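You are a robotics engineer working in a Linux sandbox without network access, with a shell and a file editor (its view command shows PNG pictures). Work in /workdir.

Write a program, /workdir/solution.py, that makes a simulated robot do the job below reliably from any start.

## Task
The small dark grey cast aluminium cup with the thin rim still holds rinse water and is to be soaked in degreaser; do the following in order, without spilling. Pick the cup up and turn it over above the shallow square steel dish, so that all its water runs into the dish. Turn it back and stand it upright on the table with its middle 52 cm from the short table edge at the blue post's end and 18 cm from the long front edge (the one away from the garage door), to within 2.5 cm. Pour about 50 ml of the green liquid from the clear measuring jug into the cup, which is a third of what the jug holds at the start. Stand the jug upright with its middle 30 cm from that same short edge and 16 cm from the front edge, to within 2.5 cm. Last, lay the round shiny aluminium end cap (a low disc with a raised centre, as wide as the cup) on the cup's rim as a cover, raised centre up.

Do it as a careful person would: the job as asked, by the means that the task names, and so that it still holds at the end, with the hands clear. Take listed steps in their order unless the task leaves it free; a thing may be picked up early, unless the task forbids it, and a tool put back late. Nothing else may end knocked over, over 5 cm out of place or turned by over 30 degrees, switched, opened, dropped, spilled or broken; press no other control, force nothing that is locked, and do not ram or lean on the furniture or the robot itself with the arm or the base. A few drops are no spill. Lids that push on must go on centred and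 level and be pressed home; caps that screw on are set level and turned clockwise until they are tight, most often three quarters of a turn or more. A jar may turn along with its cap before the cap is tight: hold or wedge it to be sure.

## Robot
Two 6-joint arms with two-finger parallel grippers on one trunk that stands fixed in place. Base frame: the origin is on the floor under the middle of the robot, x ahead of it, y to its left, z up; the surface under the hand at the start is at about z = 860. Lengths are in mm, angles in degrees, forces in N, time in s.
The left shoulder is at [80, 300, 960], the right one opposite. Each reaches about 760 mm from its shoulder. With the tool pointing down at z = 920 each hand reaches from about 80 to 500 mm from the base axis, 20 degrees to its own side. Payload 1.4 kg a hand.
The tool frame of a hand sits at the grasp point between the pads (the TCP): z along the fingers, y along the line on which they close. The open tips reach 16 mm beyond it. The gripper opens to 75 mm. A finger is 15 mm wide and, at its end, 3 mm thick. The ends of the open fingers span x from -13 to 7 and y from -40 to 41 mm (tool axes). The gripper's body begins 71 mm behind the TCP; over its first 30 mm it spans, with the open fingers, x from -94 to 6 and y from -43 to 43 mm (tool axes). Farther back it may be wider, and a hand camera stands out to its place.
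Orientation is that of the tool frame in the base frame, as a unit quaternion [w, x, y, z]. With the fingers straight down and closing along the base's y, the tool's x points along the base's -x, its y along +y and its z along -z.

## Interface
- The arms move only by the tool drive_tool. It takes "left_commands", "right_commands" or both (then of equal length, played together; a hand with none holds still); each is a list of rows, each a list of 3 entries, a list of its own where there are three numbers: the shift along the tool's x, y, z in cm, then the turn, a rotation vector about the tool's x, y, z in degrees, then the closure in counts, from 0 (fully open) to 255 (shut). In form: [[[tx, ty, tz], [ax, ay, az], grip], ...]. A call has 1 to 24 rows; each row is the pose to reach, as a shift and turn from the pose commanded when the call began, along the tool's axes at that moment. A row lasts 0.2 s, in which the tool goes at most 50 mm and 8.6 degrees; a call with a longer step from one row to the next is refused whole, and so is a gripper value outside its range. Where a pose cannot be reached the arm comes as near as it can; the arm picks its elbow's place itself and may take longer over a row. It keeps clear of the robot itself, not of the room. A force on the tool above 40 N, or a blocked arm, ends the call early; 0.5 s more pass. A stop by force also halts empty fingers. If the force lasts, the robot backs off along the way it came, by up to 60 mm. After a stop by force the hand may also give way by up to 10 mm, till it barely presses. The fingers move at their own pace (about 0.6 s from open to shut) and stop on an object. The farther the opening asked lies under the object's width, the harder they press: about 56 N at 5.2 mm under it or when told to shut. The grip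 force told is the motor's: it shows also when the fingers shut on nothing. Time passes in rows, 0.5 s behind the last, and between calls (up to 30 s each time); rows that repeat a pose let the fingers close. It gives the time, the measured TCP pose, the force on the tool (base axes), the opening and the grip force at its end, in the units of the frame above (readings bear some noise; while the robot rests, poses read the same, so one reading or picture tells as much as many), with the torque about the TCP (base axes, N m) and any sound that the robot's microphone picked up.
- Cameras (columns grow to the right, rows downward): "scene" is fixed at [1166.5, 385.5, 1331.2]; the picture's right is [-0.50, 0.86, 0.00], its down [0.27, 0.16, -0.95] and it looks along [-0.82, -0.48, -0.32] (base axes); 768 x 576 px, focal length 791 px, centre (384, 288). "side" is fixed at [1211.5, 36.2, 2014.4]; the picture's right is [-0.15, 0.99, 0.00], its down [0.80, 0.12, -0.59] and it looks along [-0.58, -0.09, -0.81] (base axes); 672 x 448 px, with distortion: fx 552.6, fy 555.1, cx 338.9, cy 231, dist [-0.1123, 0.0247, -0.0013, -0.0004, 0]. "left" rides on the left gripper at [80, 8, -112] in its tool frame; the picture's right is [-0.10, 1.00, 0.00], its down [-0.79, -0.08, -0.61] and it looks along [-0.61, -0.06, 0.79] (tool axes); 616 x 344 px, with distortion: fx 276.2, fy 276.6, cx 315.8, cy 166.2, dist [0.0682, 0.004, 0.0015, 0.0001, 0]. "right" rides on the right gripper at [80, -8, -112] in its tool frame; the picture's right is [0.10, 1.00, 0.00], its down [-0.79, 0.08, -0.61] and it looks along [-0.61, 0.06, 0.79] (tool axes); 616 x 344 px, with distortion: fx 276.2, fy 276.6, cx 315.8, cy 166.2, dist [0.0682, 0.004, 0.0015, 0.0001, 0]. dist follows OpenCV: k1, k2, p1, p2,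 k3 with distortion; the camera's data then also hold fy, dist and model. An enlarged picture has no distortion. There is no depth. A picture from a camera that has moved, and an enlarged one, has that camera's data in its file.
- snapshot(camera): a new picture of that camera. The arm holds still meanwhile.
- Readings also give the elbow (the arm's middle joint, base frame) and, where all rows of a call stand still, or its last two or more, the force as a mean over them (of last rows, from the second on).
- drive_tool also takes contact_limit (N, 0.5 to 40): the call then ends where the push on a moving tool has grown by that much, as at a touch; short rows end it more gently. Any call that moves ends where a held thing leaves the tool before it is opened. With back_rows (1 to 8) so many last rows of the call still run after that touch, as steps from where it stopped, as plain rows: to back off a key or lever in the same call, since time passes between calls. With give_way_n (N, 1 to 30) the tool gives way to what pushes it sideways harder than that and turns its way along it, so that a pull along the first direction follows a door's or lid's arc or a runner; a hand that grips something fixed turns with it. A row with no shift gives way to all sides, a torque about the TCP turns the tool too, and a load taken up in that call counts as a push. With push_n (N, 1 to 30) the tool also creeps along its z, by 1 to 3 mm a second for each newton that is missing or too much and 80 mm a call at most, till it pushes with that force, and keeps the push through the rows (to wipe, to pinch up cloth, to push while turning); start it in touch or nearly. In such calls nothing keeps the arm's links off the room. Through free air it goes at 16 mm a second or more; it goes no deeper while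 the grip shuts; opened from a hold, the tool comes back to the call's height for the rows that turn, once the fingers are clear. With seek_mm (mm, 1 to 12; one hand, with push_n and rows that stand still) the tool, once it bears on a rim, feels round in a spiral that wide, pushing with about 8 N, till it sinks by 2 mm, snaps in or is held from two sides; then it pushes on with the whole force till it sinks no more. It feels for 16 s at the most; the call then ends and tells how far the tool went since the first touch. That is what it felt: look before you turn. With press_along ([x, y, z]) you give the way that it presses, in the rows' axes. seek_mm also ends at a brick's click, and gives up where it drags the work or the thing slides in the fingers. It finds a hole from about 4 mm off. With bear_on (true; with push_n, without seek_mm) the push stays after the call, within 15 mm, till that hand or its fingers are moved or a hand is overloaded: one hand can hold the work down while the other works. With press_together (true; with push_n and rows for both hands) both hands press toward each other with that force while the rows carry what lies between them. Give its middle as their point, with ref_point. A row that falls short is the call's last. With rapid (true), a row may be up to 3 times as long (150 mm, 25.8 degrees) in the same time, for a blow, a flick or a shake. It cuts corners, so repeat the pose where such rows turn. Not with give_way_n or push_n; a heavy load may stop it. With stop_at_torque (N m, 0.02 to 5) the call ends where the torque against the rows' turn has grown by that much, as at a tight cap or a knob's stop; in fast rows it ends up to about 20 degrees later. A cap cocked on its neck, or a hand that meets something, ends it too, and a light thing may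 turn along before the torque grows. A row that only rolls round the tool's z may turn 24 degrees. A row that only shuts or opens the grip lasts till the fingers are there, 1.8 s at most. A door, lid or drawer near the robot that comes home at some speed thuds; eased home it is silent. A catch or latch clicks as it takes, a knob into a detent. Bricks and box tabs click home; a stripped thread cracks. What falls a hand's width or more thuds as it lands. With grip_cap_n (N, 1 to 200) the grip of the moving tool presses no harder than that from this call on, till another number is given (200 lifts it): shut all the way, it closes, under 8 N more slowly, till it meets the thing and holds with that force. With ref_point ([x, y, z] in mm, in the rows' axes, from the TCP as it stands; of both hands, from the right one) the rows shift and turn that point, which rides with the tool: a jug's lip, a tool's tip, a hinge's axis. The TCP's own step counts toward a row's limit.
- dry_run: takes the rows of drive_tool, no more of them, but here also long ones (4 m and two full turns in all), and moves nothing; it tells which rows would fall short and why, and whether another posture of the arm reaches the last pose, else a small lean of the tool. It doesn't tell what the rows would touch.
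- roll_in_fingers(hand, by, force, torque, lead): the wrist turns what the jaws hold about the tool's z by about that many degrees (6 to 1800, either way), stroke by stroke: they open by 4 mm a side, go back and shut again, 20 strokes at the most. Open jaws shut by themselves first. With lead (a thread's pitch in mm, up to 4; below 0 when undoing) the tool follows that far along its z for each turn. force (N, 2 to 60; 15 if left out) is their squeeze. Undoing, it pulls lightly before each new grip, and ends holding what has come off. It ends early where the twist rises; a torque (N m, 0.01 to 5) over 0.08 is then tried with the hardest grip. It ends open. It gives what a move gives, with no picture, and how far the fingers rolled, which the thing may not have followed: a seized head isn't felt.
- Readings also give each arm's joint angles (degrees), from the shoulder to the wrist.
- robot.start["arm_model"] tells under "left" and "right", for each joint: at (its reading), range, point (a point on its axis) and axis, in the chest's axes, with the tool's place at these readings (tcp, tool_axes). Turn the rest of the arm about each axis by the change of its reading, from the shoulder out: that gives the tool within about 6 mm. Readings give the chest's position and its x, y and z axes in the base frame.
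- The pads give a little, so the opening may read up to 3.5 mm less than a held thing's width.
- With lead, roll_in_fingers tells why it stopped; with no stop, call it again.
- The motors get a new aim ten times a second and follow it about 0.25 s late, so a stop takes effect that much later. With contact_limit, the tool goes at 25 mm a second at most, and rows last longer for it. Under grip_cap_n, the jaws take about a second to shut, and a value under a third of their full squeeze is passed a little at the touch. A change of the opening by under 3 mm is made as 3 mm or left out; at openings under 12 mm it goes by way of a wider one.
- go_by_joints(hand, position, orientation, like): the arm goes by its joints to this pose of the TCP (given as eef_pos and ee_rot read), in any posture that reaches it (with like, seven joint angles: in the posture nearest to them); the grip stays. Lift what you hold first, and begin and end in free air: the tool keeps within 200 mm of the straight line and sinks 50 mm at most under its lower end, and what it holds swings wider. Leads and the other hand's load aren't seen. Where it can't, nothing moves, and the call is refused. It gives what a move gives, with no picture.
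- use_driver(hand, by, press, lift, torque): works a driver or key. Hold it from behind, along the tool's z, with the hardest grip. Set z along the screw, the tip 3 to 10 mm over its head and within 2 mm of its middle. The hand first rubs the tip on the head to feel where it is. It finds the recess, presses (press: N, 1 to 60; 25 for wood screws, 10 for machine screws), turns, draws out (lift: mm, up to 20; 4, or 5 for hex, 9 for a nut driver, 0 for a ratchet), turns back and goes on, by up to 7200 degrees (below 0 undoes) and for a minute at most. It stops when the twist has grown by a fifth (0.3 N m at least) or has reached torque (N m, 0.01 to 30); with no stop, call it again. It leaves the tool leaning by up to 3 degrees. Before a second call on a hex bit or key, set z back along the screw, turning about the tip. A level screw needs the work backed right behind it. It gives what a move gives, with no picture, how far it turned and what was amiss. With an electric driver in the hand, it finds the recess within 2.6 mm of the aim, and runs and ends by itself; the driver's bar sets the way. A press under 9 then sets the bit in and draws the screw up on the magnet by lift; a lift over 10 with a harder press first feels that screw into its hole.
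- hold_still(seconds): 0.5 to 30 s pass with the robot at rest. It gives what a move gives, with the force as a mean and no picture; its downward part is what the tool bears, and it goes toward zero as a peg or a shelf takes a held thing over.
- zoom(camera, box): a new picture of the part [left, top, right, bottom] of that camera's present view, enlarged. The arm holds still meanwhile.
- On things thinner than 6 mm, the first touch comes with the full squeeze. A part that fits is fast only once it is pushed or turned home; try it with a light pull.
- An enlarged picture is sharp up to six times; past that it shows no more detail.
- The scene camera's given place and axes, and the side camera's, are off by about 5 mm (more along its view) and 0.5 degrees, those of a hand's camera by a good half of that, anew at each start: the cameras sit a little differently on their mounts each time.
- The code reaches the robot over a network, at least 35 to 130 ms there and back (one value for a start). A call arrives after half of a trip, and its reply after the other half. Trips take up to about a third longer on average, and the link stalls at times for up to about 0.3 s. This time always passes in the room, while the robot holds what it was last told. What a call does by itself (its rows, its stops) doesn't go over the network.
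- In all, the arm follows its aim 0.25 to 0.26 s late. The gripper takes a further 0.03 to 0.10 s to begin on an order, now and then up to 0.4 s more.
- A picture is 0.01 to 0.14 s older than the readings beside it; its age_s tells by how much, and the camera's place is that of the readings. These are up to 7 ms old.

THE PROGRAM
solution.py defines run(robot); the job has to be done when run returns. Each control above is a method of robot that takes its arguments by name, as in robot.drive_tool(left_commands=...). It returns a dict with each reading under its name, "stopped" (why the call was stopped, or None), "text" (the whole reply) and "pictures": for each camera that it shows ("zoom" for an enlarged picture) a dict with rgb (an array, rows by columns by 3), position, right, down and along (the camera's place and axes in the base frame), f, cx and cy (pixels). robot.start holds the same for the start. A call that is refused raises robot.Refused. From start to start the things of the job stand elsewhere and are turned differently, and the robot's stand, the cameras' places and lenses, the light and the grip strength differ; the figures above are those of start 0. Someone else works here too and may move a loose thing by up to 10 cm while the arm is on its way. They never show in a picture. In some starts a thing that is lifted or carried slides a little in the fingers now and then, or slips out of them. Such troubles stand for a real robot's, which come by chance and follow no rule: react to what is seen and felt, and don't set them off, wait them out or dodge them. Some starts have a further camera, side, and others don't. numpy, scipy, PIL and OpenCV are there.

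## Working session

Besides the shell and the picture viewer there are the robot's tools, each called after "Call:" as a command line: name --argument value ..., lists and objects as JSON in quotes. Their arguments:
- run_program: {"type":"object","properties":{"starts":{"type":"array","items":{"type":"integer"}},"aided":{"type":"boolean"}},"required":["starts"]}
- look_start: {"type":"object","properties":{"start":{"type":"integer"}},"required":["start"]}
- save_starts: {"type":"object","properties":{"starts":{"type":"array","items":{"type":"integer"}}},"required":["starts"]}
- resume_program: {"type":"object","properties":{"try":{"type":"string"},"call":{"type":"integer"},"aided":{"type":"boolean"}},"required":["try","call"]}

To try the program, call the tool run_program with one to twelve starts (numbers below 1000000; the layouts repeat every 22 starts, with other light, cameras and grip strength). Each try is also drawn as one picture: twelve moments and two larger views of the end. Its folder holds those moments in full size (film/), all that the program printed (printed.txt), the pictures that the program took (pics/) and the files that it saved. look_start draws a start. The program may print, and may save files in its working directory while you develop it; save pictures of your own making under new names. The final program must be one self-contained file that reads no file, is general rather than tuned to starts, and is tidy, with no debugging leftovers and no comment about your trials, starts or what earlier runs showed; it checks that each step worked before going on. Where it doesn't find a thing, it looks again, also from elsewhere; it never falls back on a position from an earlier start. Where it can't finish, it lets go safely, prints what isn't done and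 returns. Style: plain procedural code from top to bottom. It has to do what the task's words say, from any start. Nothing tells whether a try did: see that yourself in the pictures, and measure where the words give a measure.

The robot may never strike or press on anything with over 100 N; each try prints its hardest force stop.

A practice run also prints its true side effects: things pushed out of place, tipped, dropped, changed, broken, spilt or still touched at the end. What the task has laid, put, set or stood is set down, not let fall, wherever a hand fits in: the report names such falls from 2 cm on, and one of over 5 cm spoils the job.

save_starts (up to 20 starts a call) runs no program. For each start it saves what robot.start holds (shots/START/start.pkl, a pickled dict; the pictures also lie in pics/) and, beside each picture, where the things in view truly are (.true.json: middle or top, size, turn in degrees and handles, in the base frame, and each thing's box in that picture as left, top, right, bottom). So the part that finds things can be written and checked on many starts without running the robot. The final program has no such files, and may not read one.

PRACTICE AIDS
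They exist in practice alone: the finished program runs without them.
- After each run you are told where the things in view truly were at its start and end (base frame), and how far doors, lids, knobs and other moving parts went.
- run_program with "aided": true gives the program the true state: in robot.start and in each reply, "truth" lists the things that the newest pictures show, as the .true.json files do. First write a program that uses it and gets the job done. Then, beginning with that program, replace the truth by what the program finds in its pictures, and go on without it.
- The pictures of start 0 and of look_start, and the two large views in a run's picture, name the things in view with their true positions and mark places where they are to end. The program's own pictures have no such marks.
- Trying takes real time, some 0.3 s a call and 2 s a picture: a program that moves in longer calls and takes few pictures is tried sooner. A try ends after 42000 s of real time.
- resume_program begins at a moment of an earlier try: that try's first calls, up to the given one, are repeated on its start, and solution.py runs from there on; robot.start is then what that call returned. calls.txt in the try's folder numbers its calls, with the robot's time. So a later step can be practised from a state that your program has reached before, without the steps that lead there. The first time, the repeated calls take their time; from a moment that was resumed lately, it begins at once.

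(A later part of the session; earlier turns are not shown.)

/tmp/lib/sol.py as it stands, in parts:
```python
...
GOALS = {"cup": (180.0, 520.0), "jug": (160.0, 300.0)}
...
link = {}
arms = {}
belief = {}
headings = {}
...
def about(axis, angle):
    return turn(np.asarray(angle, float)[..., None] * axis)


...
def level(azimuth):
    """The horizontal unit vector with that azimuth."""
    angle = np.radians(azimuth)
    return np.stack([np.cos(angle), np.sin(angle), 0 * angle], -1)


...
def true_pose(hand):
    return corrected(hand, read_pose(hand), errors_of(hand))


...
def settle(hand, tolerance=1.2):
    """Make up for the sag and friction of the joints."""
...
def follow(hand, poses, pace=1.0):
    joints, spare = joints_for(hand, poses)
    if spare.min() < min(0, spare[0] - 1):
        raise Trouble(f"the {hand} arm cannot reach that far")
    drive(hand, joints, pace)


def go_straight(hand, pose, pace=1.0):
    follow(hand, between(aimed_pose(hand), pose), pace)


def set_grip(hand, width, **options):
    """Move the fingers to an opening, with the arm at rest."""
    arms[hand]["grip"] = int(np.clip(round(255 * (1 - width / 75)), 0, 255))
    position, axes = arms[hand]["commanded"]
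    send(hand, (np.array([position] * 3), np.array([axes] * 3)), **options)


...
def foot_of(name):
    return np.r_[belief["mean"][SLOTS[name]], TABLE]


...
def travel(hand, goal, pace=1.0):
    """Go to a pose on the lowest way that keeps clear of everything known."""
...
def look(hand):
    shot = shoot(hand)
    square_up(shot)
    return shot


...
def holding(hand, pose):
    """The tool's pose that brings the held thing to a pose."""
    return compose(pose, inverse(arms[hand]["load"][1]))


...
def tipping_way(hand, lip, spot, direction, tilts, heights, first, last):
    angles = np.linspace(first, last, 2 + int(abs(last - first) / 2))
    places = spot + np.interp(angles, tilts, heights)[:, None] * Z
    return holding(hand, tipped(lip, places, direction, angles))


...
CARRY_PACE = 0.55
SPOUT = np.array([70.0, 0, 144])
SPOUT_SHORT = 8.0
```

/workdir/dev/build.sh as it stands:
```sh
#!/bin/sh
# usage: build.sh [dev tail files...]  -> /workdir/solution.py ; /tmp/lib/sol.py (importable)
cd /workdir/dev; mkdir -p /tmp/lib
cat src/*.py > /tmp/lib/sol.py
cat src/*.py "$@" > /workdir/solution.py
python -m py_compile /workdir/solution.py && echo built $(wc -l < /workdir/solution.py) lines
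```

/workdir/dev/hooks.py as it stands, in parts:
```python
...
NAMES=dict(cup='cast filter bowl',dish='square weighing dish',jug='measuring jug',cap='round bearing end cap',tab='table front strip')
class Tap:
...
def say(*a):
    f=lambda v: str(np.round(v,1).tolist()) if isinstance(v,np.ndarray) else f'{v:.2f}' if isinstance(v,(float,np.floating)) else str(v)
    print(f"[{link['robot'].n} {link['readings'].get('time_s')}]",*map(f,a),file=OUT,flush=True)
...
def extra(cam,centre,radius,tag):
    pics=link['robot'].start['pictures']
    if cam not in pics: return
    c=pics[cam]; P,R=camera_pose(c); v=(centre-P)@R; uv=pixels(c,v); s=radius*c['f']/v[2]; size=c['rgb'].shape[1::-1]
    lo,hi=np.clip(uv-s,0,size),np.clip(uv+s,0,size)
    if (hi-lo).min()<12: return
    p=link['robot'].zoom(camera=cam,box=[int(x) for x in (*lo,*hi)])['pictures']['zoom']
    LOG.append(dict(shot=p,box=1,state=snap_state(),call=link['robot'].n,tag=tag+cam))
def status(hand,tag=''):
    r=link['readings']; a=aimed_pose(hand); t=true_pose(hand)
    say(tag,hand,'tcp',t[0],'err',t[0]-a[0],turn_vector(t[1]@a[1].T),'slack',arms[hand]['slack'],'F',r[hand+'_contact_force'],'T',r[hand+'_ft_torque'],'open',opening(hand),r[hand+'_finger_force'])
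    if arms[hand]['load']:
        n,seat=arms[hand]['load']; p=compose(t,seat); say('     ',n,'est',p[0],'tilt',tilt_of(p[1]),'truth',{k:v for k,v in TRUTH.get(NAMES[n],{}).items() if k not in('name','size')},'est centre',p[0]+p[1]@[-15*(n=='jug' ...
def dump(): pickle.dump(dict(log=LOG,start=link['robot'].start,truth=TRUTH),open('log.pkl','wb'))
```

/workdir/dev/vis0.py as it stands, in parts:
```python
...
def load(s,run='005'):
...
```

```bash
cd /workdir && cat runs/009_start2/dev.txt | cut -c1-260; python dev/show.py 009_start2
```

```text
[8 10.6]  fit 0 finger at [383.7, 297.6, 1108.2] moved [2.0, -0.1, -3.0] [0.0, 0.0, 0.0] q 0.79 seen 1.00
[8 10.6] left [0.0, -0.2, -0.1, -0.8, -1.3, 1.9, 0.2, 0.0, -3.4, -4.0, 2.1, -0.7]
[14 17.4]  fit 3 finger at [373.6, -301.2, 1113.3] moved [-4.9, -1.1, 1.6] [0.0, 0.0, 0.0] q 0.79 seen 1.00
[14 17.4] right [0.1, -0.2, -0.2, -0.9, -1.9, -1.2, -3.2, 1.0, 3.6, -4.7, 5.2, -0.4]
[21 25.5]  fit 7 cup at [462.1, 46.6, 863.0] moved [3.1, 0.6, 3.0] [0.0, 0.0, 0.0] q 0.76 seen 1.00
[26 29.7]  fit 9 cup at [463.2, 43.9, 860.6] moved [1.2, -3.0, 0.6] [0.0, 0.0, 0.0] q 0.71 seen 1.00
[32 36.0]  fit 10 cup at [462.0, 45.1, 860.1] moved [0.0, -0.7, 0.1] [0.4, 1.3, 5.1] q 0.65 seen 0.55
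[37 40.5]  fit 11 cup at [459.9, 42.0, 878.6] moved [0.1, 0.1, 0.2] [0.6, -0.3, 7.2] q 0.70 seen 0.55
[37 40.5] picked right tcp [461.3, 44.1, 918.2] err [-0.2, -0.8, -0.8] [-0.1, 0.3, -0.2] slack [-0.0, -1.3, -0.8, -1.5, -0.2, 0.1] F [0.8, 1.0, -4.0] T [0.03, 0.08, 0.04] open 61.80 56.40
[37 40.5]       cup est [459.7, 41.8, 878.1] tilt 1.88 truth {'centre': [458.0, 43.0, 905.0], 'yaw': -15.0, 'tilt': 1, 'foot_top_z': [877.0, 934.0]} est centre [460.6, 41.7, 905.6]
[37 40.5] plan [26.0, -15.0, 55.0] -80.81 [0.0, 10.0, 20.0, 30.0, 40.0, 50.0, 60.0, 70.0, 80.0, 90.0, 100.0, 110.0, 120.0, 130.0] [84.0, 84.0, 77.0, 77.0, 70.0, 63.0, 56.0, 49.0, 35.0, 35.0, 35.0, 42.0, 56.0, 84.0]
[43 53.7] over dish right tcp [449.8, -170.4, 926.8] err [-1.4, -0.7, -2.7] [-0.4, 0.6, -0.1] slack [-0.1, 0.6, -0.3, 0.8, -1.4, 0.3] F [-3.0, -2.3, -1.5] T [0.09, 0.04, -0.03] open 61.80 56.50
[43 53.7]       cup est [447.7, -169.5, 886.7] tilt 0.39 truth {'centre': [450.0, -169.0, 914.0], 'yaw': -119.0, 'tilt': 0, 'foot_top_z': [886.0, 942.0]} est centre [447.5, -169.5, 914.2]
[44 58.4] tilt 45 right tcp [446.2, -175.9, 925.7] err [-3.1, -5.8, -10.6] [-2.5, 2.3, -0.8] slack [-0.1, 0.6, -0.3, 0.8, -1.4, 0.3] F [3.1, 1.2, -1.5] T [-0.05, 0.05, -0.06] open 61.60 53.90
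[44 58.4]       cup est [438.6, -148.6, 897.3] tilt 42.95 truth {'centre': [443.0, -166.0, 918.0], 'yaw': -127.0, 'tilt': 42, 'foot_top_z': [868.0, 968.0]} est centre [442.2, -166.9, 917.5]
[47 61.1] tilt 65 right tcp [447.1, -181.3, 922.9] err [-3.0, -6.0, -9.3] [-2.9, 1.8, -0.9] slack [-0.1, 0.6, -0.3, 0.8, -1.4, 0.3] F [2.5, 0.5, -0.6] T [-0.07, 0.04, -0.05] open 61.60 54.00
[47 61.1]       cup est [439.1, -146.0, 905.6] tilt 62.41 truth {'centre': [444.0, -170.0, 920.0], 'yaw': -139.0, 'tilt': 61, 'foot_top_z': [867.0, 972.0]} est centre [443.0, -170.0, 918.3]
[50 63.8] tilt 85 right tcp [449.5, -186.9, 915.3] err [-2.0, -3.4, -7.0] [-3.1, 1.4, -0.6] slack [-0.1, 0.6, -0.3, 0.8, -1.4, 0.3] F [-0.7, 0.5, 0.1] T [-0.08, -0.02, -0.04] open 61.60 53.80
[50 63.8]       cup est [441.2, -147.9, 911.2] tilt 82.19 truth {'centre': [446.0, -174.0, 917.0], 'yaw': -159.0, 'tilt': 81, 'foot_top_z': [869.0, 965.0]} est centre [445.4, -174.8, 914.9]
[53 66.6] tilt 105 right tcp [450.6, -195.7, 920.0] err [-2.5, -2.0, -10.2] [-3.0, 1.5, -0.1] slack [-0.1, 0.6, -0.3, 0.8, -1.4, 0.3] F [0.2, 0.9, 0.0] T [-0.15, 0.07, 0.0] open 61.60 53.00
[53 66.6]       cup est [442.6, -157.6, 929.8] tilt 102.25 truth {'centre': [447.0, -183.0, 927.0], 'yaw': 176.0, 'tilt': 101, 'foot_top_z': [878.0, 976.0]} est centre [446.7, -184.2, 923.9]
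[56 69.7] tilt 130.0 right tcp [449.1, -205.8, 966.5] err [-6.3, 1.8, -9.1] [-2.6, 1.3, 2.1] slack [-0.1, 0.6, -0.3, 0.8, -1.4, 0.3] F [-3.1, 3.8, 0.4] T [-0.08, 0.0, 0.1] open 61.60 53.80
[56 69.7]       cup est [441.6, -175.7, 992.0] tilt 127.63 truth {'centre': [446.0, -196.0, 978.0], 'yaw': 154.0, 'tilt': 127, 'foot_top_z': [926.0, 1030.0]} est centre [445.3, -197.2, 975.2]
[65 82.5]  fit 23 cup at [448.0, -169.4, 885.9] moved [-0.4, 0.4, -0.9] [-0.4, 1.0, 2.6] q 0.64 seen 0.57
[71 94.0]  fit 24 cup at [567.5, -2.7, 881.1] moved [-0.9, -0.4, 0.4] [-0.2, 1.3, 6.1] q 0.80 seen 0.57
[80 104.1]  fit 26 cup at [572.0, 0.7, 861.2] moved [-0.0, -0.7, 1.2] [0.0, 0.0, 0.0] q 0.68 seen 1.00
[80 104.1] cup [572.2, 0.9, 860.0] [570.0, 0.0, 860.0] [572.0, -1.0, 860.5]
[84 112.3]  fit 28 cup at [570.1, -3.3, 862.4] moved [-2.1, -4.3, 2.4] [0.0, 0.0, 0.0] q 0.69 seen 0.56
[89 118.2]  fit 30 jug at [631.8, 242.4, 861.1] moved [3.8, 2.4, 1.1] [0.0, 0.0, -2.6] q 0.50 seen 0.68
[95 123.2]  fit 32 jug at [633.6, 241.3, 862.1] moved [1.6, -1.1, 2.1] [0.0, 0.0, 1.2] q 0.51 seen 0.63
[99 127.5]  fit 33 jug at [631.4, 240.7, 860.8] moved [-1.4, -1.5, 1.1] [-1.1, -0.3, 0.2] q 0.51 seen 0.19
[104 132.0]  fit 34 jug at [622.0, 234.6, 870.4] moved [-1.8, -1.4, -0.6] [-0.5, 0.5, 4.7] q 0.52 seen 0.20
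[104 132.0] picked left tcp [626.6, 145.4, 939.9] err [-3.3, -0.4, -7.1] [-0.6, 1.7, -0.1] slack [0.1, -2.1, -0.8, -1.8, 0.5, 0.9] F [2.3, -1.2, -6.3] T [-0.28, -0.08, -0.02] open 9.20 56.20
[104 132.0]       jug est [622.4, 234.8, 870.6] tilt 4.04 truth {'centre': [623.0, 224.0, 941.0], 'yaw': -90.0, 'tilt': 3, 'foot_top_z': [863.0, 1019.0], 'handles': [[624.0, 145.0, 952.0]]} est centre [625.9, 224.2, 943.8]
[104 132.0] plan 29.49 [0.0, 5.0, 10.0, 15.0, 20.0, 25.0, 30.0, 35.0, 40.0, 45.0, 50.0, 55.0, 60.0, 65.0, 70.0, 75.0, 80.0, 85.0] [212.0, 212.0, 212.0, 152.0, 148.0, 144.0, 140.0, 132.0, 124.0, 116.0, 108.0, 96.0, 88.0, 76.0, 72.0, 72.0, 72.0, 72.0]
[110 143.6]  fit 35 jug at [502.4, -37.0, 921.2] moved [1.0, -0.3, 0.4] [-1.6, -2.1, -2.5] q 0.42 seen 0.18
[110 143.6] over cup left tcp [419.0, -80.4, 985.3] err [-1.1, 1.1, -5.5] [0.4, 0.7, -0.2] slack [-0.1, -0.3, -1.3, -4.0, -0.3, 2.1] F [-4.3, 2.9, -5.1] T [-0.15, 0.22, 0.1] open 8.90 55.90
[110 143.6]       jug est [502.3, -37.0, 921.4] tilt 1.65 truth {'centre': [490.0, -44.0, 990.0], 'yaw': -155.0, 'tilt': 2, 'foot_top_z': [915.0, 1065.0], 'handles': [[417.0, -78.0, 998.0]]} est centre [487.2, -42.8, 993.6]
[116 151.3] tilt 40 left tcp [413.9, -93.4, 1027.7] err [1.2, -0.2, -0.5] [-0.0, -0.1, -0.0] slack [0.2, -0.8, -1.7, -3.3, -0.9, 0.2] F [-2.9, 1.4, -5.3] T [-0.16, 0.06, 0.03] open 8.40 55.60
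[116 151.3]       jug est [438.8, -77.0, 918.1] tilt 39.73 truth {'centre': [466.0, -61.0, 979.0], 'yaw': -154.0, 'tilt': 41, 'foot_top_z': [864.0, 1094.0], 'handles': [[416.0, -87.0, 1037.0]]} est centre [469.0, -59.7, 983.5]
[123 159.3] tilt 60 left tcp [435.7, -81.1, 1051.5] err [0.9, -0.5, 1.9] [-0.2, -0.4, -0.2] slack [0.1, -0.6, -0.9, -3.0, -0.6, -0.3] F [0.5, 0.4, -1.8] T [-0.07, 0.08, -0.05] open 8.40 56.40
[123 159.3]       jug est [427.0, -84.3, 938.3] tilt 59.52 truth {'centre': [470.0, -59.0, 985.0], 'yaw': -156.0, 'tilt': 61, 'foot_top_z': [873.0, 1097.0], 'handles': [[440.0, -73.0, 1059.0]]} est centre [474.7, -57.2, 988.0]
[127 165.3] tilt 66 left tcp [443.6, -75.0, 1049.9] err [-0.7, 0.1, -1.7] [0.1, -0.0, 0.1] slack [0.1, -0.6, -0.9, -3.0, -0.6, -0.3] F [-4.8, 2.5, -2.7] T [0.0, 0.05, 0.01] open 8.40 56.30
[127 165.3]       jug est [423.3, -83.6, 938.5] tilt 66.02 truth {'centre': [471.0, -56.0, 980.0], 'yaw': -156.0, 'tilt': 67, 'foot_top_z': [871.0, 1088.0], 'handles': [[448.0, -66.0, 1057.0]]} est centre [475.7, -54.1, 981.7]
[131 170.2] tilt 69 left tcp [449.2, -72.0, 1056.0] err [-1.0, -0.1, -0.8] [0.1, -0.6, 0.1] slack [0.1, -0.6, -0.9, -3.0, -0.6, -0.3] F [-4.9, 1.6, -3.6] T [-0.02, 0.07, 0.05] open 8.40 56.40
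[131 170.2]       jug est [425.1, -83.5, 945.6] tilt 68.45 truth {'centre': [474.0, -55.0, 984.0], 'yaw': -157.0, 'tilt': 69, 'foot_top_z': [878.0, 1091.0], 'handles': [[454.0, -63.0, 1062.0]]} est centre [478.9, -52.8, 986.2]
[135 174.7] tilt 71 left tcp [453.8, -70.0, 1062.3] err [0.1, -0.2, 2.0] [-0.2, -0.7, 0.1] slack [0.1, -0.6, -0.9, -3.0, -0.6, -0.3] F [1.9, -1.2, -1.9] T [0.0, 0.08, 0.04] open 8.40 56.00
[135 174.7]       jug est [426.6, -83.9, 952.9] tilt 70.50 truth {'centre': [477.0, -55.0, 990.0], 'yaw': -160.0, 'tilt': 71, 'foot_top_z': [884.0, 1096.0], 'handles': [[459.0, -61.0, 1068.0]]} est centre [481.6, -52.4, 991.3]
[139 179.2] tilt 73 left tcp [457.0, -67.6, 1067.3] err [-1.1, -0.1, 2.4] [-0.2, -0.9, -0.1] slack [0.1, -0.6, -0.9, -3.0, -0.6, -0.3] F [-1.0, 0.4, -2.1] T [0.03, 0.09, 0.04] open 8.40 56.20
[139 179.2]       jug est [426.8, -83.3, 958.9] tilt 72.33 truth {'centre': [478.0, -53.0, 994.0], 'yaw': -161.0, 'tilt': 73, 'foot_top_z': [889.0, 1098.0], 'handles': [[463.0, -58.0, 1073.0]]} est centre [482.8, -51.3, 995.2]
[143 183.7] tilt 75 left tcp [460.7, -65.5, 1072.7] err [-1.3, -0.3, 3.5] [-0.4, -1.4, -0.2] slack [0.1, -0.6, -0.9, -3.0, -0.6, -0.3] F [0.6, -0.2, -2.3] T [-0.04, -0.03, -0.07] open 8.40 55.90
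[143 183.7]       jug est [428.1, -83.5, 965.4] tilt 74.06 truth {'centre': [480.0, -53.0, 998.0], 'yaw': -163.0, 'tilt': 75, 'foot_top_z': [894.0, 1102.0], 'handles': [[466.0, -56.0, 1077.0]]} est centre [485.0, -50.9, 999.7]
[149 195.3]  fit 50 jug at [501.5, -35.1, 929.3] moved [-0.4, 4.4, 3.8] [3.6, 1.0, 0.6] q 0.43 seen 0.19
[149 195.3] back left tcp [423.2, -86.9, 992.4] err [-0.6, -0.3, -0.8] [-0.2, 0.5, -0.1] slack [-0.1, -0.8, -0.5, -3.4, 0.4, 1.3] F [3.6, -2.7, -1.2] T [-0.13, 0.27, 0.0] open 7.80 56.30
[149 195.3]       jug est [501.6, -34.9, 929.7] tilt 3.79 truth {'centre': [490.0, -42.0, 995.0], 'yaw': -153.0, 'tilt': 11, 'foot_top_z': [910.0, 1080.0], 'handles': [[419.0, -80.0, 1005.0]]} est centre [490.9, -46.7, 1002.0]
[155 206.2]  fit 51 jug at [547.0, 225.7, 881.4] moved [-2.5, -0.3, -2.7] [0.3, -3.4, -0.8] q 0.46 seen 0.18
[162 214.6]  fit 53 jug at [561.8, 229.7, 857.7] moved [4.4, 3.6, -2.3] [0.0, 0.0, 1.3] q 0.19 seen 0.62
[168 223.2]  fit 57 cup at [566.6, -4.0, 861.7] moved [-4.2, -3.0, 1.7] [0.0, 0.0, 0.0] q 0.66 seen 1.00
[174 229.1]  fit 59 cap at [609.6, -163.1, 860.2] moved [-1.4, -3.1, 0.2] [0.0, 0.0, 0.0] q 0.68 seen 1.00
[180 234.1]  fit 61 cap at [612.2, -162.1, 859.2] moved [2.5, 0.9, -0.8] [0.0, 0.0, 0.0] q 0.67 seen 1.00
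[186 240.3]  fit 62 cap at [610.0, -163.6, 859.7] moved [-0.7, -1.8, -0.4] [-0.9, -1.7, 0.5] q 0.57 seen 0.81
[188 241.9] stopped stopped in row 2 (right hand): the held thing left the tool; the commanded pose is now the measured one
0:run/tsurvey/shoot 1:run/tsurvey/shoot 2:run/tsurvey/shoot 3:run/tsurvey/shoot 4:run/tsurvey/shoot 5:run/tsurvey/shoot 6:sight/look/shoot 7:sight/enlarge/shoot 8:sight/look/shoot 9:sight/enlarge/shoot 10:check_seat/look/shoot 11:check_seat/look/shoot 12:run/look/shoot 13:emptyscene 14:run/look/shoot 15:emptyscene 16:run/look/shoot 17:emptyscene 18:run/look/shoot 19:emptyscene 20:run/look/shoot 21:emptyscene 22:run/look/shoot 23:check_seat/look/shoot 24:check_seat/look/shoot 25:sight/look/shoot 26:sight/enlarge/shoot 27:sight/look/shoot 28:sight/enlarge/shoot 29:sight/look/shoot 30:sight/enlarge/shoot 31:sight/look/shoot 32:sight/enlarge/shoot 33:check_seat/look/shoot 34:check_seat/look/shoot 35:check_seat/look/shoot 36:run/look/shoot 37:pourscene 38:run/look/shoot 39:pourscene 40:run/look/shoot 41:pourscene 42:run/look/shoot 43:pourscene 44:run/look/shoot 45:pourscene 46:run/look/shoot 47:pourscene 48:run/look/shoot 49:pourscene 50:check_seat/look/shoot 51:check_seat/look/shoot 52:sight/look/shoot 53:sight/enlarge/shoot 54:endscene 55:endside 56:sight/look/shoot 57:sight/enlarge/shoot 58:sight/look/shoot 59:sight/enlarge/shoot 60:sight/look/shoot 61:sight/enlarge/shoot 62:check_seat/look/shoot
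```

View /workdir/runs/009_start2/film.png

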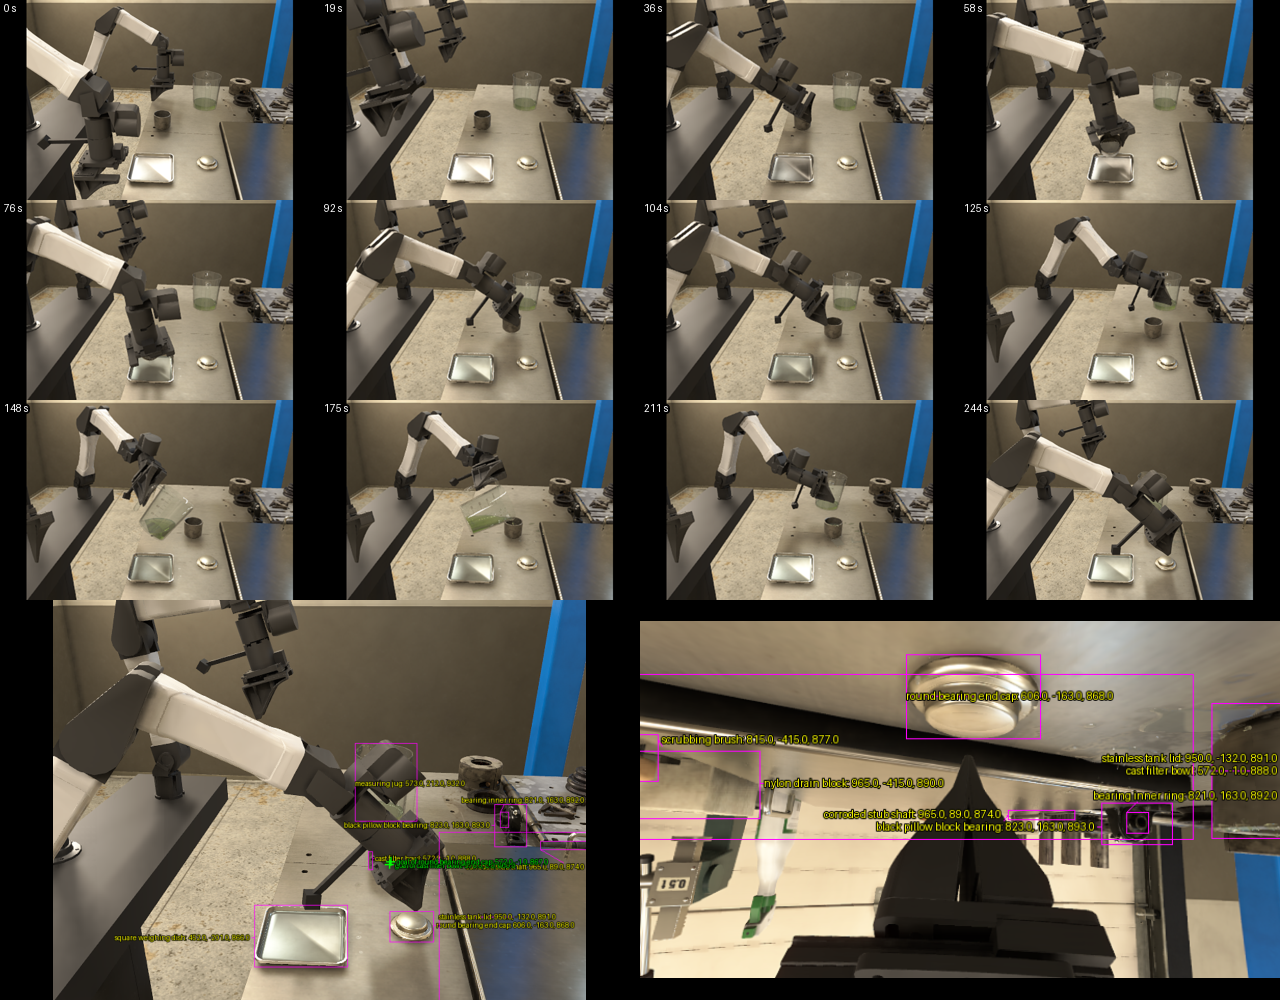

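```bash
cd /workdir && python dev/show.py 009_start2 3 560 32 33 34 35 38 44 48 49 50 51 57 62
```

```text
(no output)
```

View /tmp/a.png

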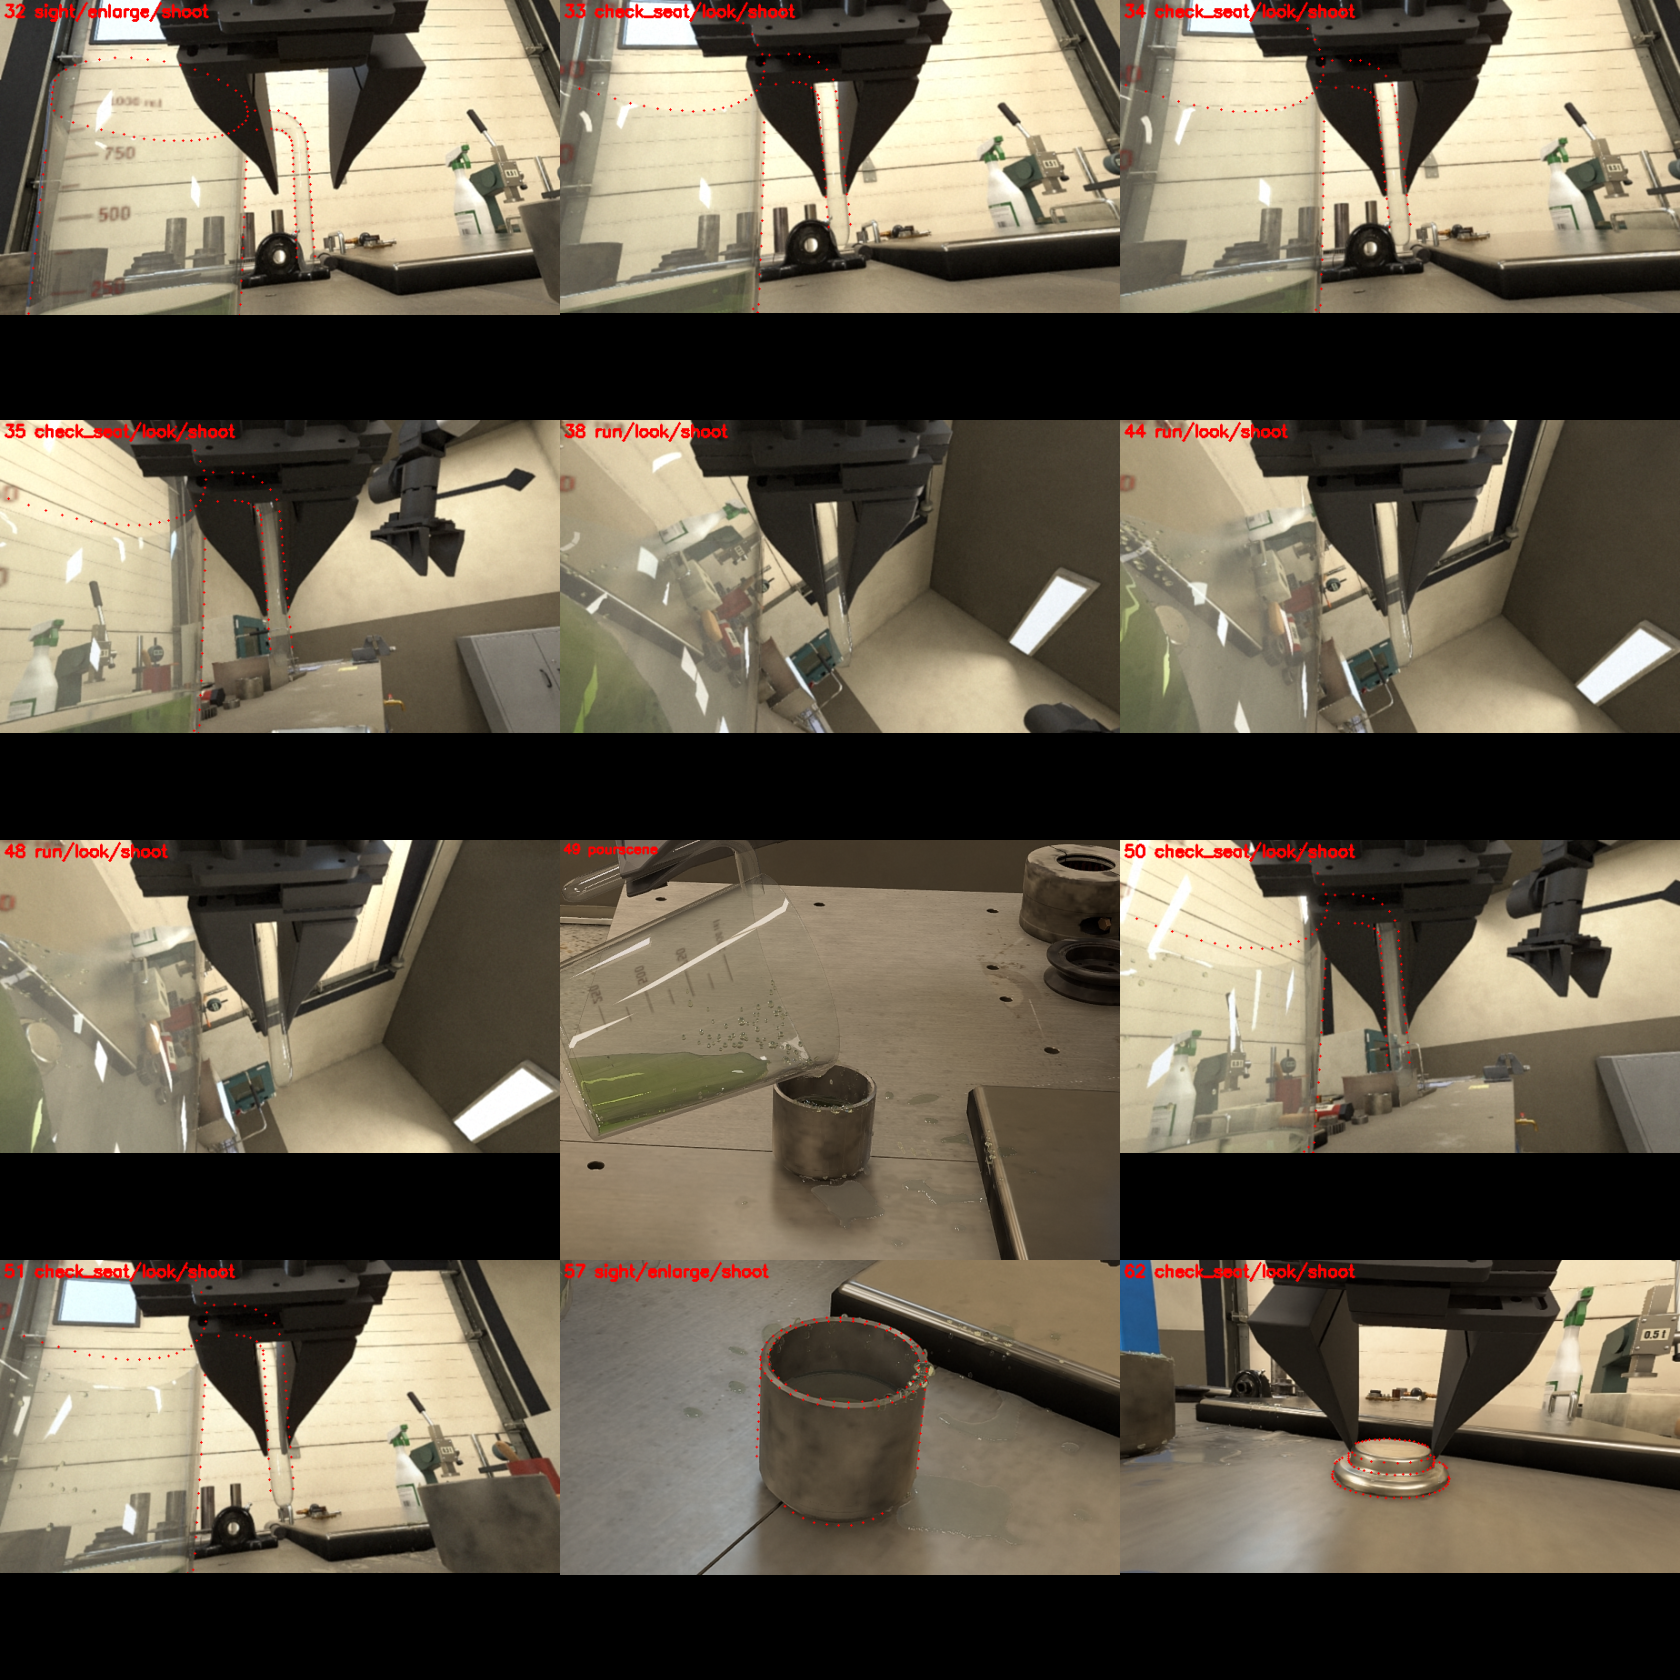

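```bash
cd /workdir && python dev/show.py 009_start2 4 480 13 15 17 21 37 39 41 43 45 47 54 55; tail -30 runs/009_start2/calls.txt | cut -c1-150 | head -12; ls runs/009_start2
```

```text
159 212.7 s drive_tool
160 214.6 s drive_tool
161 214.7 s snapshot
162 214.8 s zoom
163 215.2 s zoom
164 215.2 s zoom
165 219.2 s drive_tool
166 223.2 s drive_tool
167 223.3 s snapshot
168 223.4 s zoom
169 224.9 s drive_tool
170 227.1 s drive_tool
calls.txt
dev.txt
film
film.png
log.pkl
pics
printed.txt
solution.py
```

View /tmp/a.png

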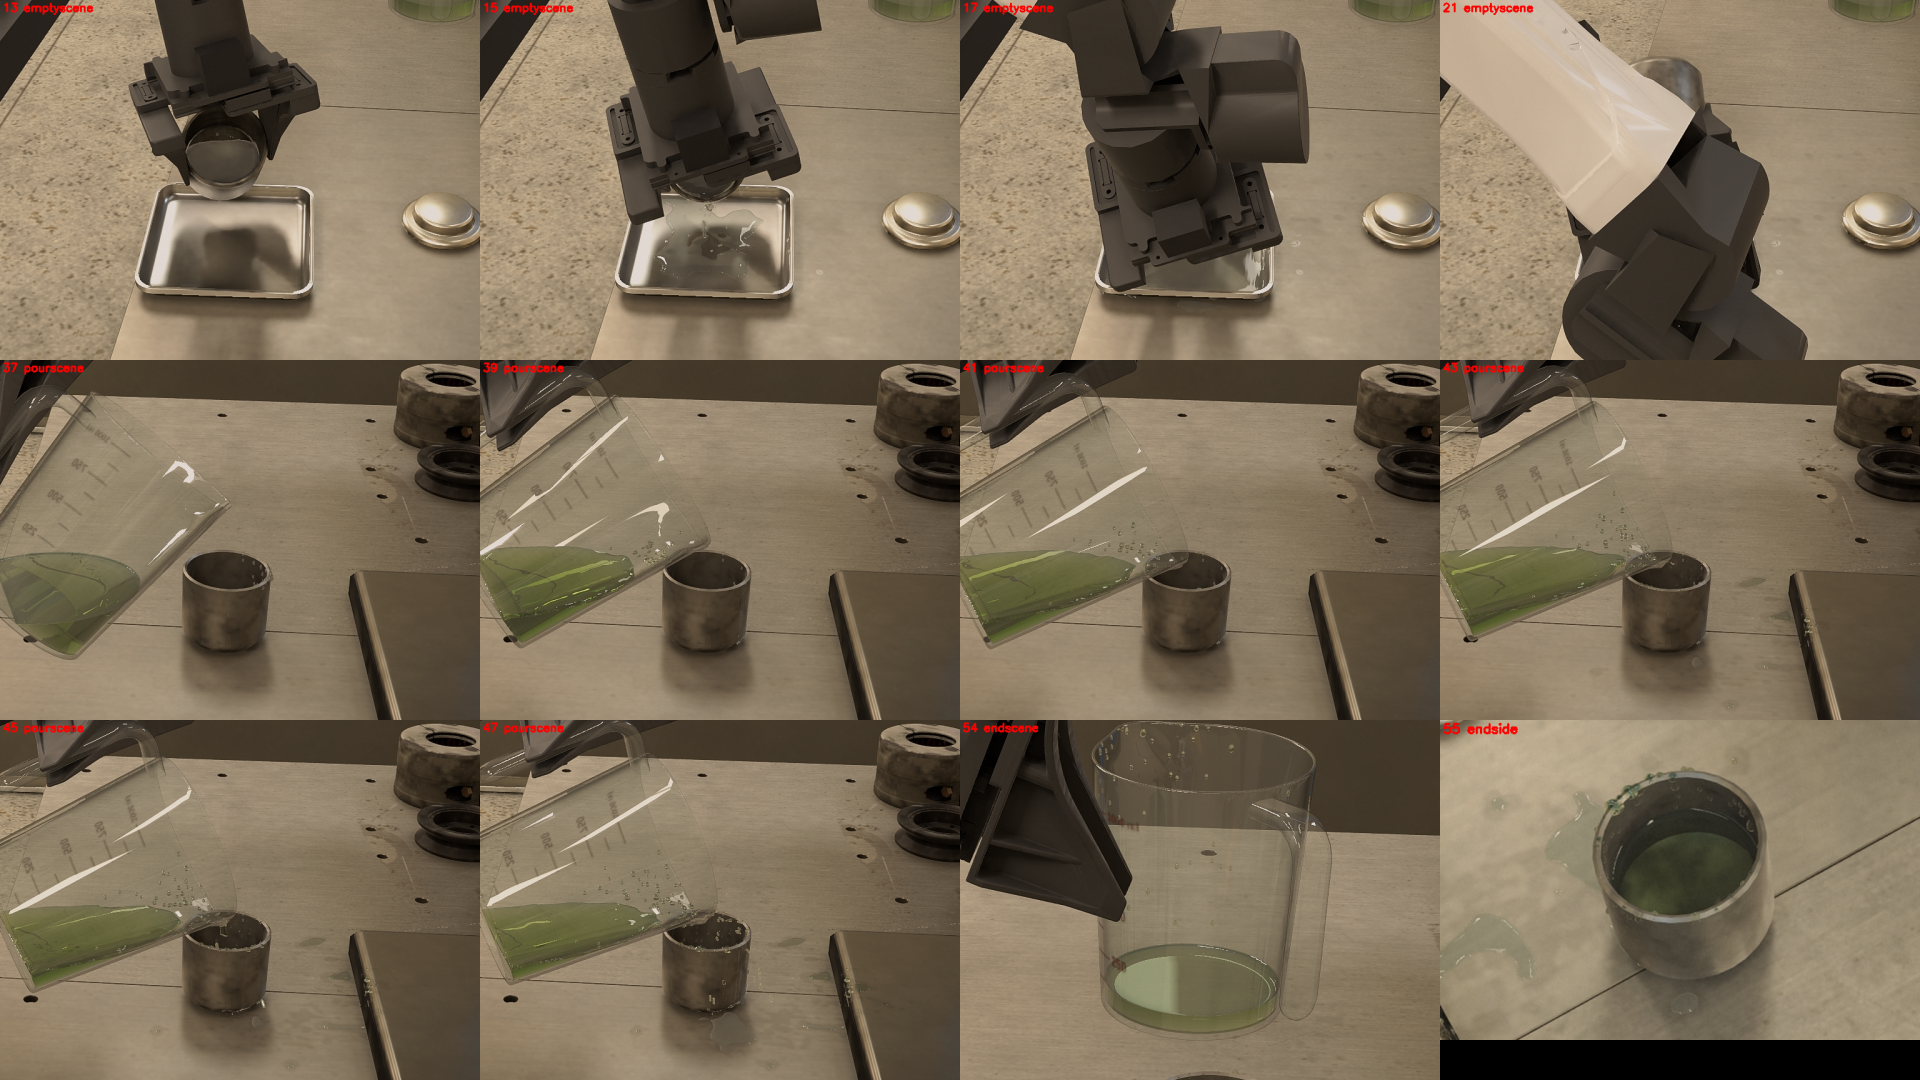

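```bash
cd /workdir/dev && cat >> hooks.py <<'E'
def revive(robot,run,index):
    D=pickle.load(open(f'/workdir/runs/{run}/log.pkl','rb')); st=D['log'][index]['state']
    t=Tap(robot); t.start=D['start']; t.n=D['log'][index]['call']; link.update(robot=t,readings=st['readings'])
    arms.update(st['arms']); belief.update(st['belief']); headings.update(st['headings']); TRUTH.update(st['truth'])
def tr(n):
    t=TRUTH[NAMES[n]]; say('   true',n,*[t.get(k) for k in('centre','yaw','tilt','handles')])
E
python - <<'E'
import pickle
L=pickle.load(open('/workdir/runs/009_start2/log.pkl','rb'))['log']
print([(i,L[i]['call']) for i in (34,35,36,37,38,39,48,49,50,57,61)])
E
cat > x2.py <<'E'
def goal_of(n): return foot_of('corner')+[GOALS[n][0],-GOALS[n][1],0]
def run(robot):
    revive(robot,'009_start2',49); h='left'
    try:
        d=29.49; tilts=np.arange(0.,86,5); hs=np.array([212,212,212,152,148,144,140,132,124,116,108,96,88,76,72,72,72,72.])
        way=lambda a,b: tipping_way(h,SPOUT,foot_of('cup')-SPOUT_SHORT*level(d),d,tilts,hs,a,b)
        marks=[75,60,45,30,15,8,0]
        for a,b in zip(marks,marks[1:]):
            follow(h,way(a,b),0.6); extra('scene',true_pose(h)[0]+[30,30,-20],150,'back'); status(h,f'tilt {b}')
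        for k in range(3):
            link['robot'].hold_still(seconds=4); look(h); tr('jug')
        foot=goal_of('jug')+7*Y; up=about(Z,90)
        travel(h,holding(h,(foot+35*Z,up)),CARRY_PACE); settle(h); extra('scene',foot+70*Z,150,'above'); status(h)
        for z in (15,5,-4):
            go_straight(h,holding(h,(foot+z*Z,up)),0.1); extra('scene',foot+70*Z,150,'down'); status(h,z)
        set_grip(h,30); extra('scene',foot+70*Z,150,'open'); tr('jug')
    finally: dump()
E
./build.sh hooks.py x2.py
```

```text
[(34, 104), (35, 110), (36, 116), (37, 117), (38, 123), (39, 124), (48, 143), (49, 144), (50, 149), (57, 168), (61, 180)]
built 1016 lines
```

Call:
resume_program --try "009_start2" --call 144 --aided true

```text
start 2: the program ran to its end; ended at 228 s after 32 calls; force stops 0; side effects: none; picture: runs/010_start2/film.png
truly, at the start (base frame, mm): cast filter bowl middle [459.0, 46.0, 888.0], turned -15.0 degrees; square weighing dish middle [452.0, -201.0, 866.0], turned 3.0 degrees; table front strip top [525.0, -270.0, 860.0], turned -90.0 degrees; measuring jug middle [628.0, 225.0, 932.0], turned -90.0 degrees; round bearing end cap middle [611.0, -160.0, 868.0], turned -121.0 degrees; dark v-belt sheave middle [804.0, 302.0, 872.0], turned -90.0 degrees; split coupling cover middle [810.0, 426.0, 892.0], turned -90.0 degrees; steel spur gear middle [725.0, -405.0, 874.0], turned -90.0 degrees; set-screw shaft collar middle [700.0, -480.0, 867.0], turned -90.0 degrees; bearing inner ring middle [821.0, 163.0, 892.0], turned to 0.0 degrees (shut 0.0, open 360.0); black pillow block bearing middle [823.0, 163.0, 893.0], turned -90.0 degrees
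truly, at the end (base frame, mm): cast filter bowl middle [572.0, -1.0, 888.0], turned -45.0 degrees; square weighing dish middle [452.0, -201.0, 866.0], turned 3.0 degrees; table front strip top [525.0, -270.0, 860.0], turned -90.0 degrees; measuring jug middle [560.0, 212.0, 932.0], turned -69.0 degrees; round bearing end cap middle [611.0, -160.0, 868.0], turned -121.0 degrees; bearing inner ring middle [821.0, 163.0, 892.0], turned to 0.0 degrees (shut 0.0, open 360.0); black pillow block bearing middle [823.0, 163.0, 893.0], turned -90.0 degrees; dark v-belt sheave middle [804.0, 302.0, 872.0], turned -90.0 degrees; polished stepped shaft middle [872.0, 277.0, 873.0], turned -90.0 degrees; split coupling cover middle [810.0, 426.0, 892.0], turned -90.0 degrees; long puller jaw middle [928.0, 285.0, 868.0], turned to -0.0 degrees (shut -4.0, open 45.0); corroded stub shaft middle [965.0, 89.0, 874.0], turned -90.0 degrees; short puller jaw middle [949.0, 253.0, 868.0], turned to -0.0 degrees (shut -4.0, open 45.0); brass terminal plate middle [969.0, -20.0, 894.0], turned -90.0 degrees; two-jaw gear puller middle [966.0, 283.0, 871.0], turned -146.0 degrees
truly, parts that move: bearing inner ring turns from 0 (shut) to 360 (open) degrees: 0 at the start, 0 to 0 on the way, 0 at the end; long puller jaw turns from -4 (shut) to 45 (open) degrees: -0 at the start, -0 to -0 on the way, -0 at the end; short puller jaw turns from -4 (shut) to 45 (open) degrees: -0 at the start, -0 to -0 on the way, -0 at the end; puller forcing screw turns from 0 (shut) to 6912 (open) degrees: 1440 at the start, 1440 to 1440 on the way, 1440 at the end
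```

```bash
cd /workdir && cut -c1-250 runs/010_start2/dev.txt | sed 's/slack.*open/open/; s/.foot_top_z.: \[[^]]*\], //'; python dev/show.py 010_start2 4 440 scene
```

```text
[146 188.3] tilt 60 left tcp [439.8, -81.2, 1050.2] err [5.1, -0.6, 0.4] [-1.0, -0.1, -0.1] open 8.40 55.90
[146 188.3]       jug est [430.1, -86.2, 937.1] tilt 60.42 truth {'centre': [476.0, -58.0, 983.0], 'yaw': -157.0, 'tilt': 61, 'handles': [[447.0, -71.0, 1057.0]]} est centre [478.2, -58.2, 986.0]
[148 190.1] tilt 45 left tcp [420.9, -91.7, 1032.2] err [4.6, -0.6, -3.4] [-0.4, 0.8, -0.0] open 7.80 56.10
[148 190.1]       jug est [435.2, -80.9, 920.0] tilt 45.90 truth {'centre': [469.0, -56.0, 977.0], 'yaw': -154.0, 'tilt': 47, 'handles': [[425.0, -79.0, 1041.0]]} est centre [471.5, -60.4, 981.2]
[150 192.1] tilt 30 left tcp [410.9, -96.4, 1009.4] err [2.9, -0.6, -3.9] [-0.5, 1.5, 0.0] open 7.80 56.40
[150 192.1]       jug est [448.6, -71.8, 905.1] tilt 31.59 truth {'centre': [469.0, -55.0, 971.0], 'yaw': -153.0, 'tilt': 34, 'handles': [[413.0, -85.0, 1020.0]]} est centre [470.7, -59.7, 974.7]
[152 193.9] tilt 15 left tcp [410.8, -94.6, 977.6] err [0.6, -0.1, -0.5] [-0.6, 2.0, 0.1] open 7.80 56.60
[152 193.9]       jug est [470.0, -57.7, 888.0] tilt 17.04 truth {'centre': [476.0, -50.0, 958.0], 'yaw': -153.0, 'tilt': 21, 'handles': [[411.0, -85.0, 990.0]]} est centre [476.3, -54.7, 961.7]
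[154 195.5] tilt 8 left tcp [413.1, -92.0, 1009.3] err [-1.9, -0.2, -7.4] [-0.6, 2.4, 0.1] open 7.80 55.80
[154 195.5]       jug est [480.9, -49.9, 928.5] tilt 10.36 truth {'centre': [479.0, -46.0, 998.0], 'yaw': -153.0, 'tilt': 16, 'handles': [[411.0, -83.0, 1021.0]]} est centre [479.8, -51.5, 1002.5]
[156 197.0] tilt 0 left tcp [422.3, -88.2, 1001.1] err [-0.9, -1.1, 7.8] [-1.3, 1.2, -0.0] open 7.80 56.20
[156 197.0]       jug est [500.7, -42.0, 933.1] tilt 1.74 truth {'centre': [489.0, -43.0, 1002.0], 'yaw': -153.0, 'tilt': 10, 'handles': [[419.0, -80.0, 1013.0]]} est centre [489.1, -47.8, 1006.0]
[158 197.0]    true jug [489.0, -42.0, 1002.0] -153.00 10 [[419.0, -80.0, 1013.0]]
[160 197.0]    true jug [489.0, -42.0, 1002.0] -153.00 10 [[419.0, -80.0, 1013.0]]
[162 197.0]    true jug [489.0, -42.0, 1002.0] -153.00 10 [[419.0, -80.0, 1013.0]]
[168 221.2]  left tcp [551.8, 134.6, 958.6] err [-0.4, 0.5, -1.6] [0.0, 0.3, 0.0] open 7.80 56.10
[168 221.2]       jug est [549.2, 227.6, 893.4] tilt 0.29 truth {'centre': [545.0, 212.0, 964.0], 'yaw': -93.0, 'tilt': 11, 'handles': [[542.0, 132.0, 973.0]]} est centre [549.6, 212.5, 965.9]
[170 223.6] 15 left tcp [551.4, 135.0, 940.0] err [-0.9, 0.9, -0.3] [0.1, 0.4, 0.1] open 7.80 55.30
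[170 223.6]       jug est [548.5, 228.0, 874.9] tilt 0.40 truth {'centre': [544.0, 213.0, 946.0], 'yaw': -93.0, 'tilt': 11, 'handles': [[541.0, 133.0, 955.0]]} est centre [549.0, 212.9, 947.4]
[172 225.2] 5 left tcp [554.1, 134.8, 933.9] err [1.8, 0.7, 3.7] [0.0, -0.3, 0.2] open 7.80 55.90
[172 225.2]       jug est [551.9, 227.8, 868.7] tilt 0.29 truth {'centre': [547.0, 212.0, 940.0], 'yaw': -93.0, 'tilt': 10, 'handles': [[544.0, 132.0, 949.0]]} est centre [551.5, 212.7, 941.2]
[174 226.9] -4 left tcp [556.8, 133.9, 933.3] err [4.5, -0.2, 12.0] [-0.0, -1.7, 0.3] open 7.80 55.90
[174 226.9]       jug est [556.0, 226.7, 867.9] tilt 1.69 truth {'centre': [549.0, 212.0, 939.0], 'yaw': -93.0, 'tilt': 9, 'handles': [[546.0, 132.0, 948.0]]} est centre [554.0, 211.8, 940.3]
[176 228.3]    true jug [560.0, 212.0, 932.0] -69.00 0 [[589.0, 137.0, 940.0]]
```

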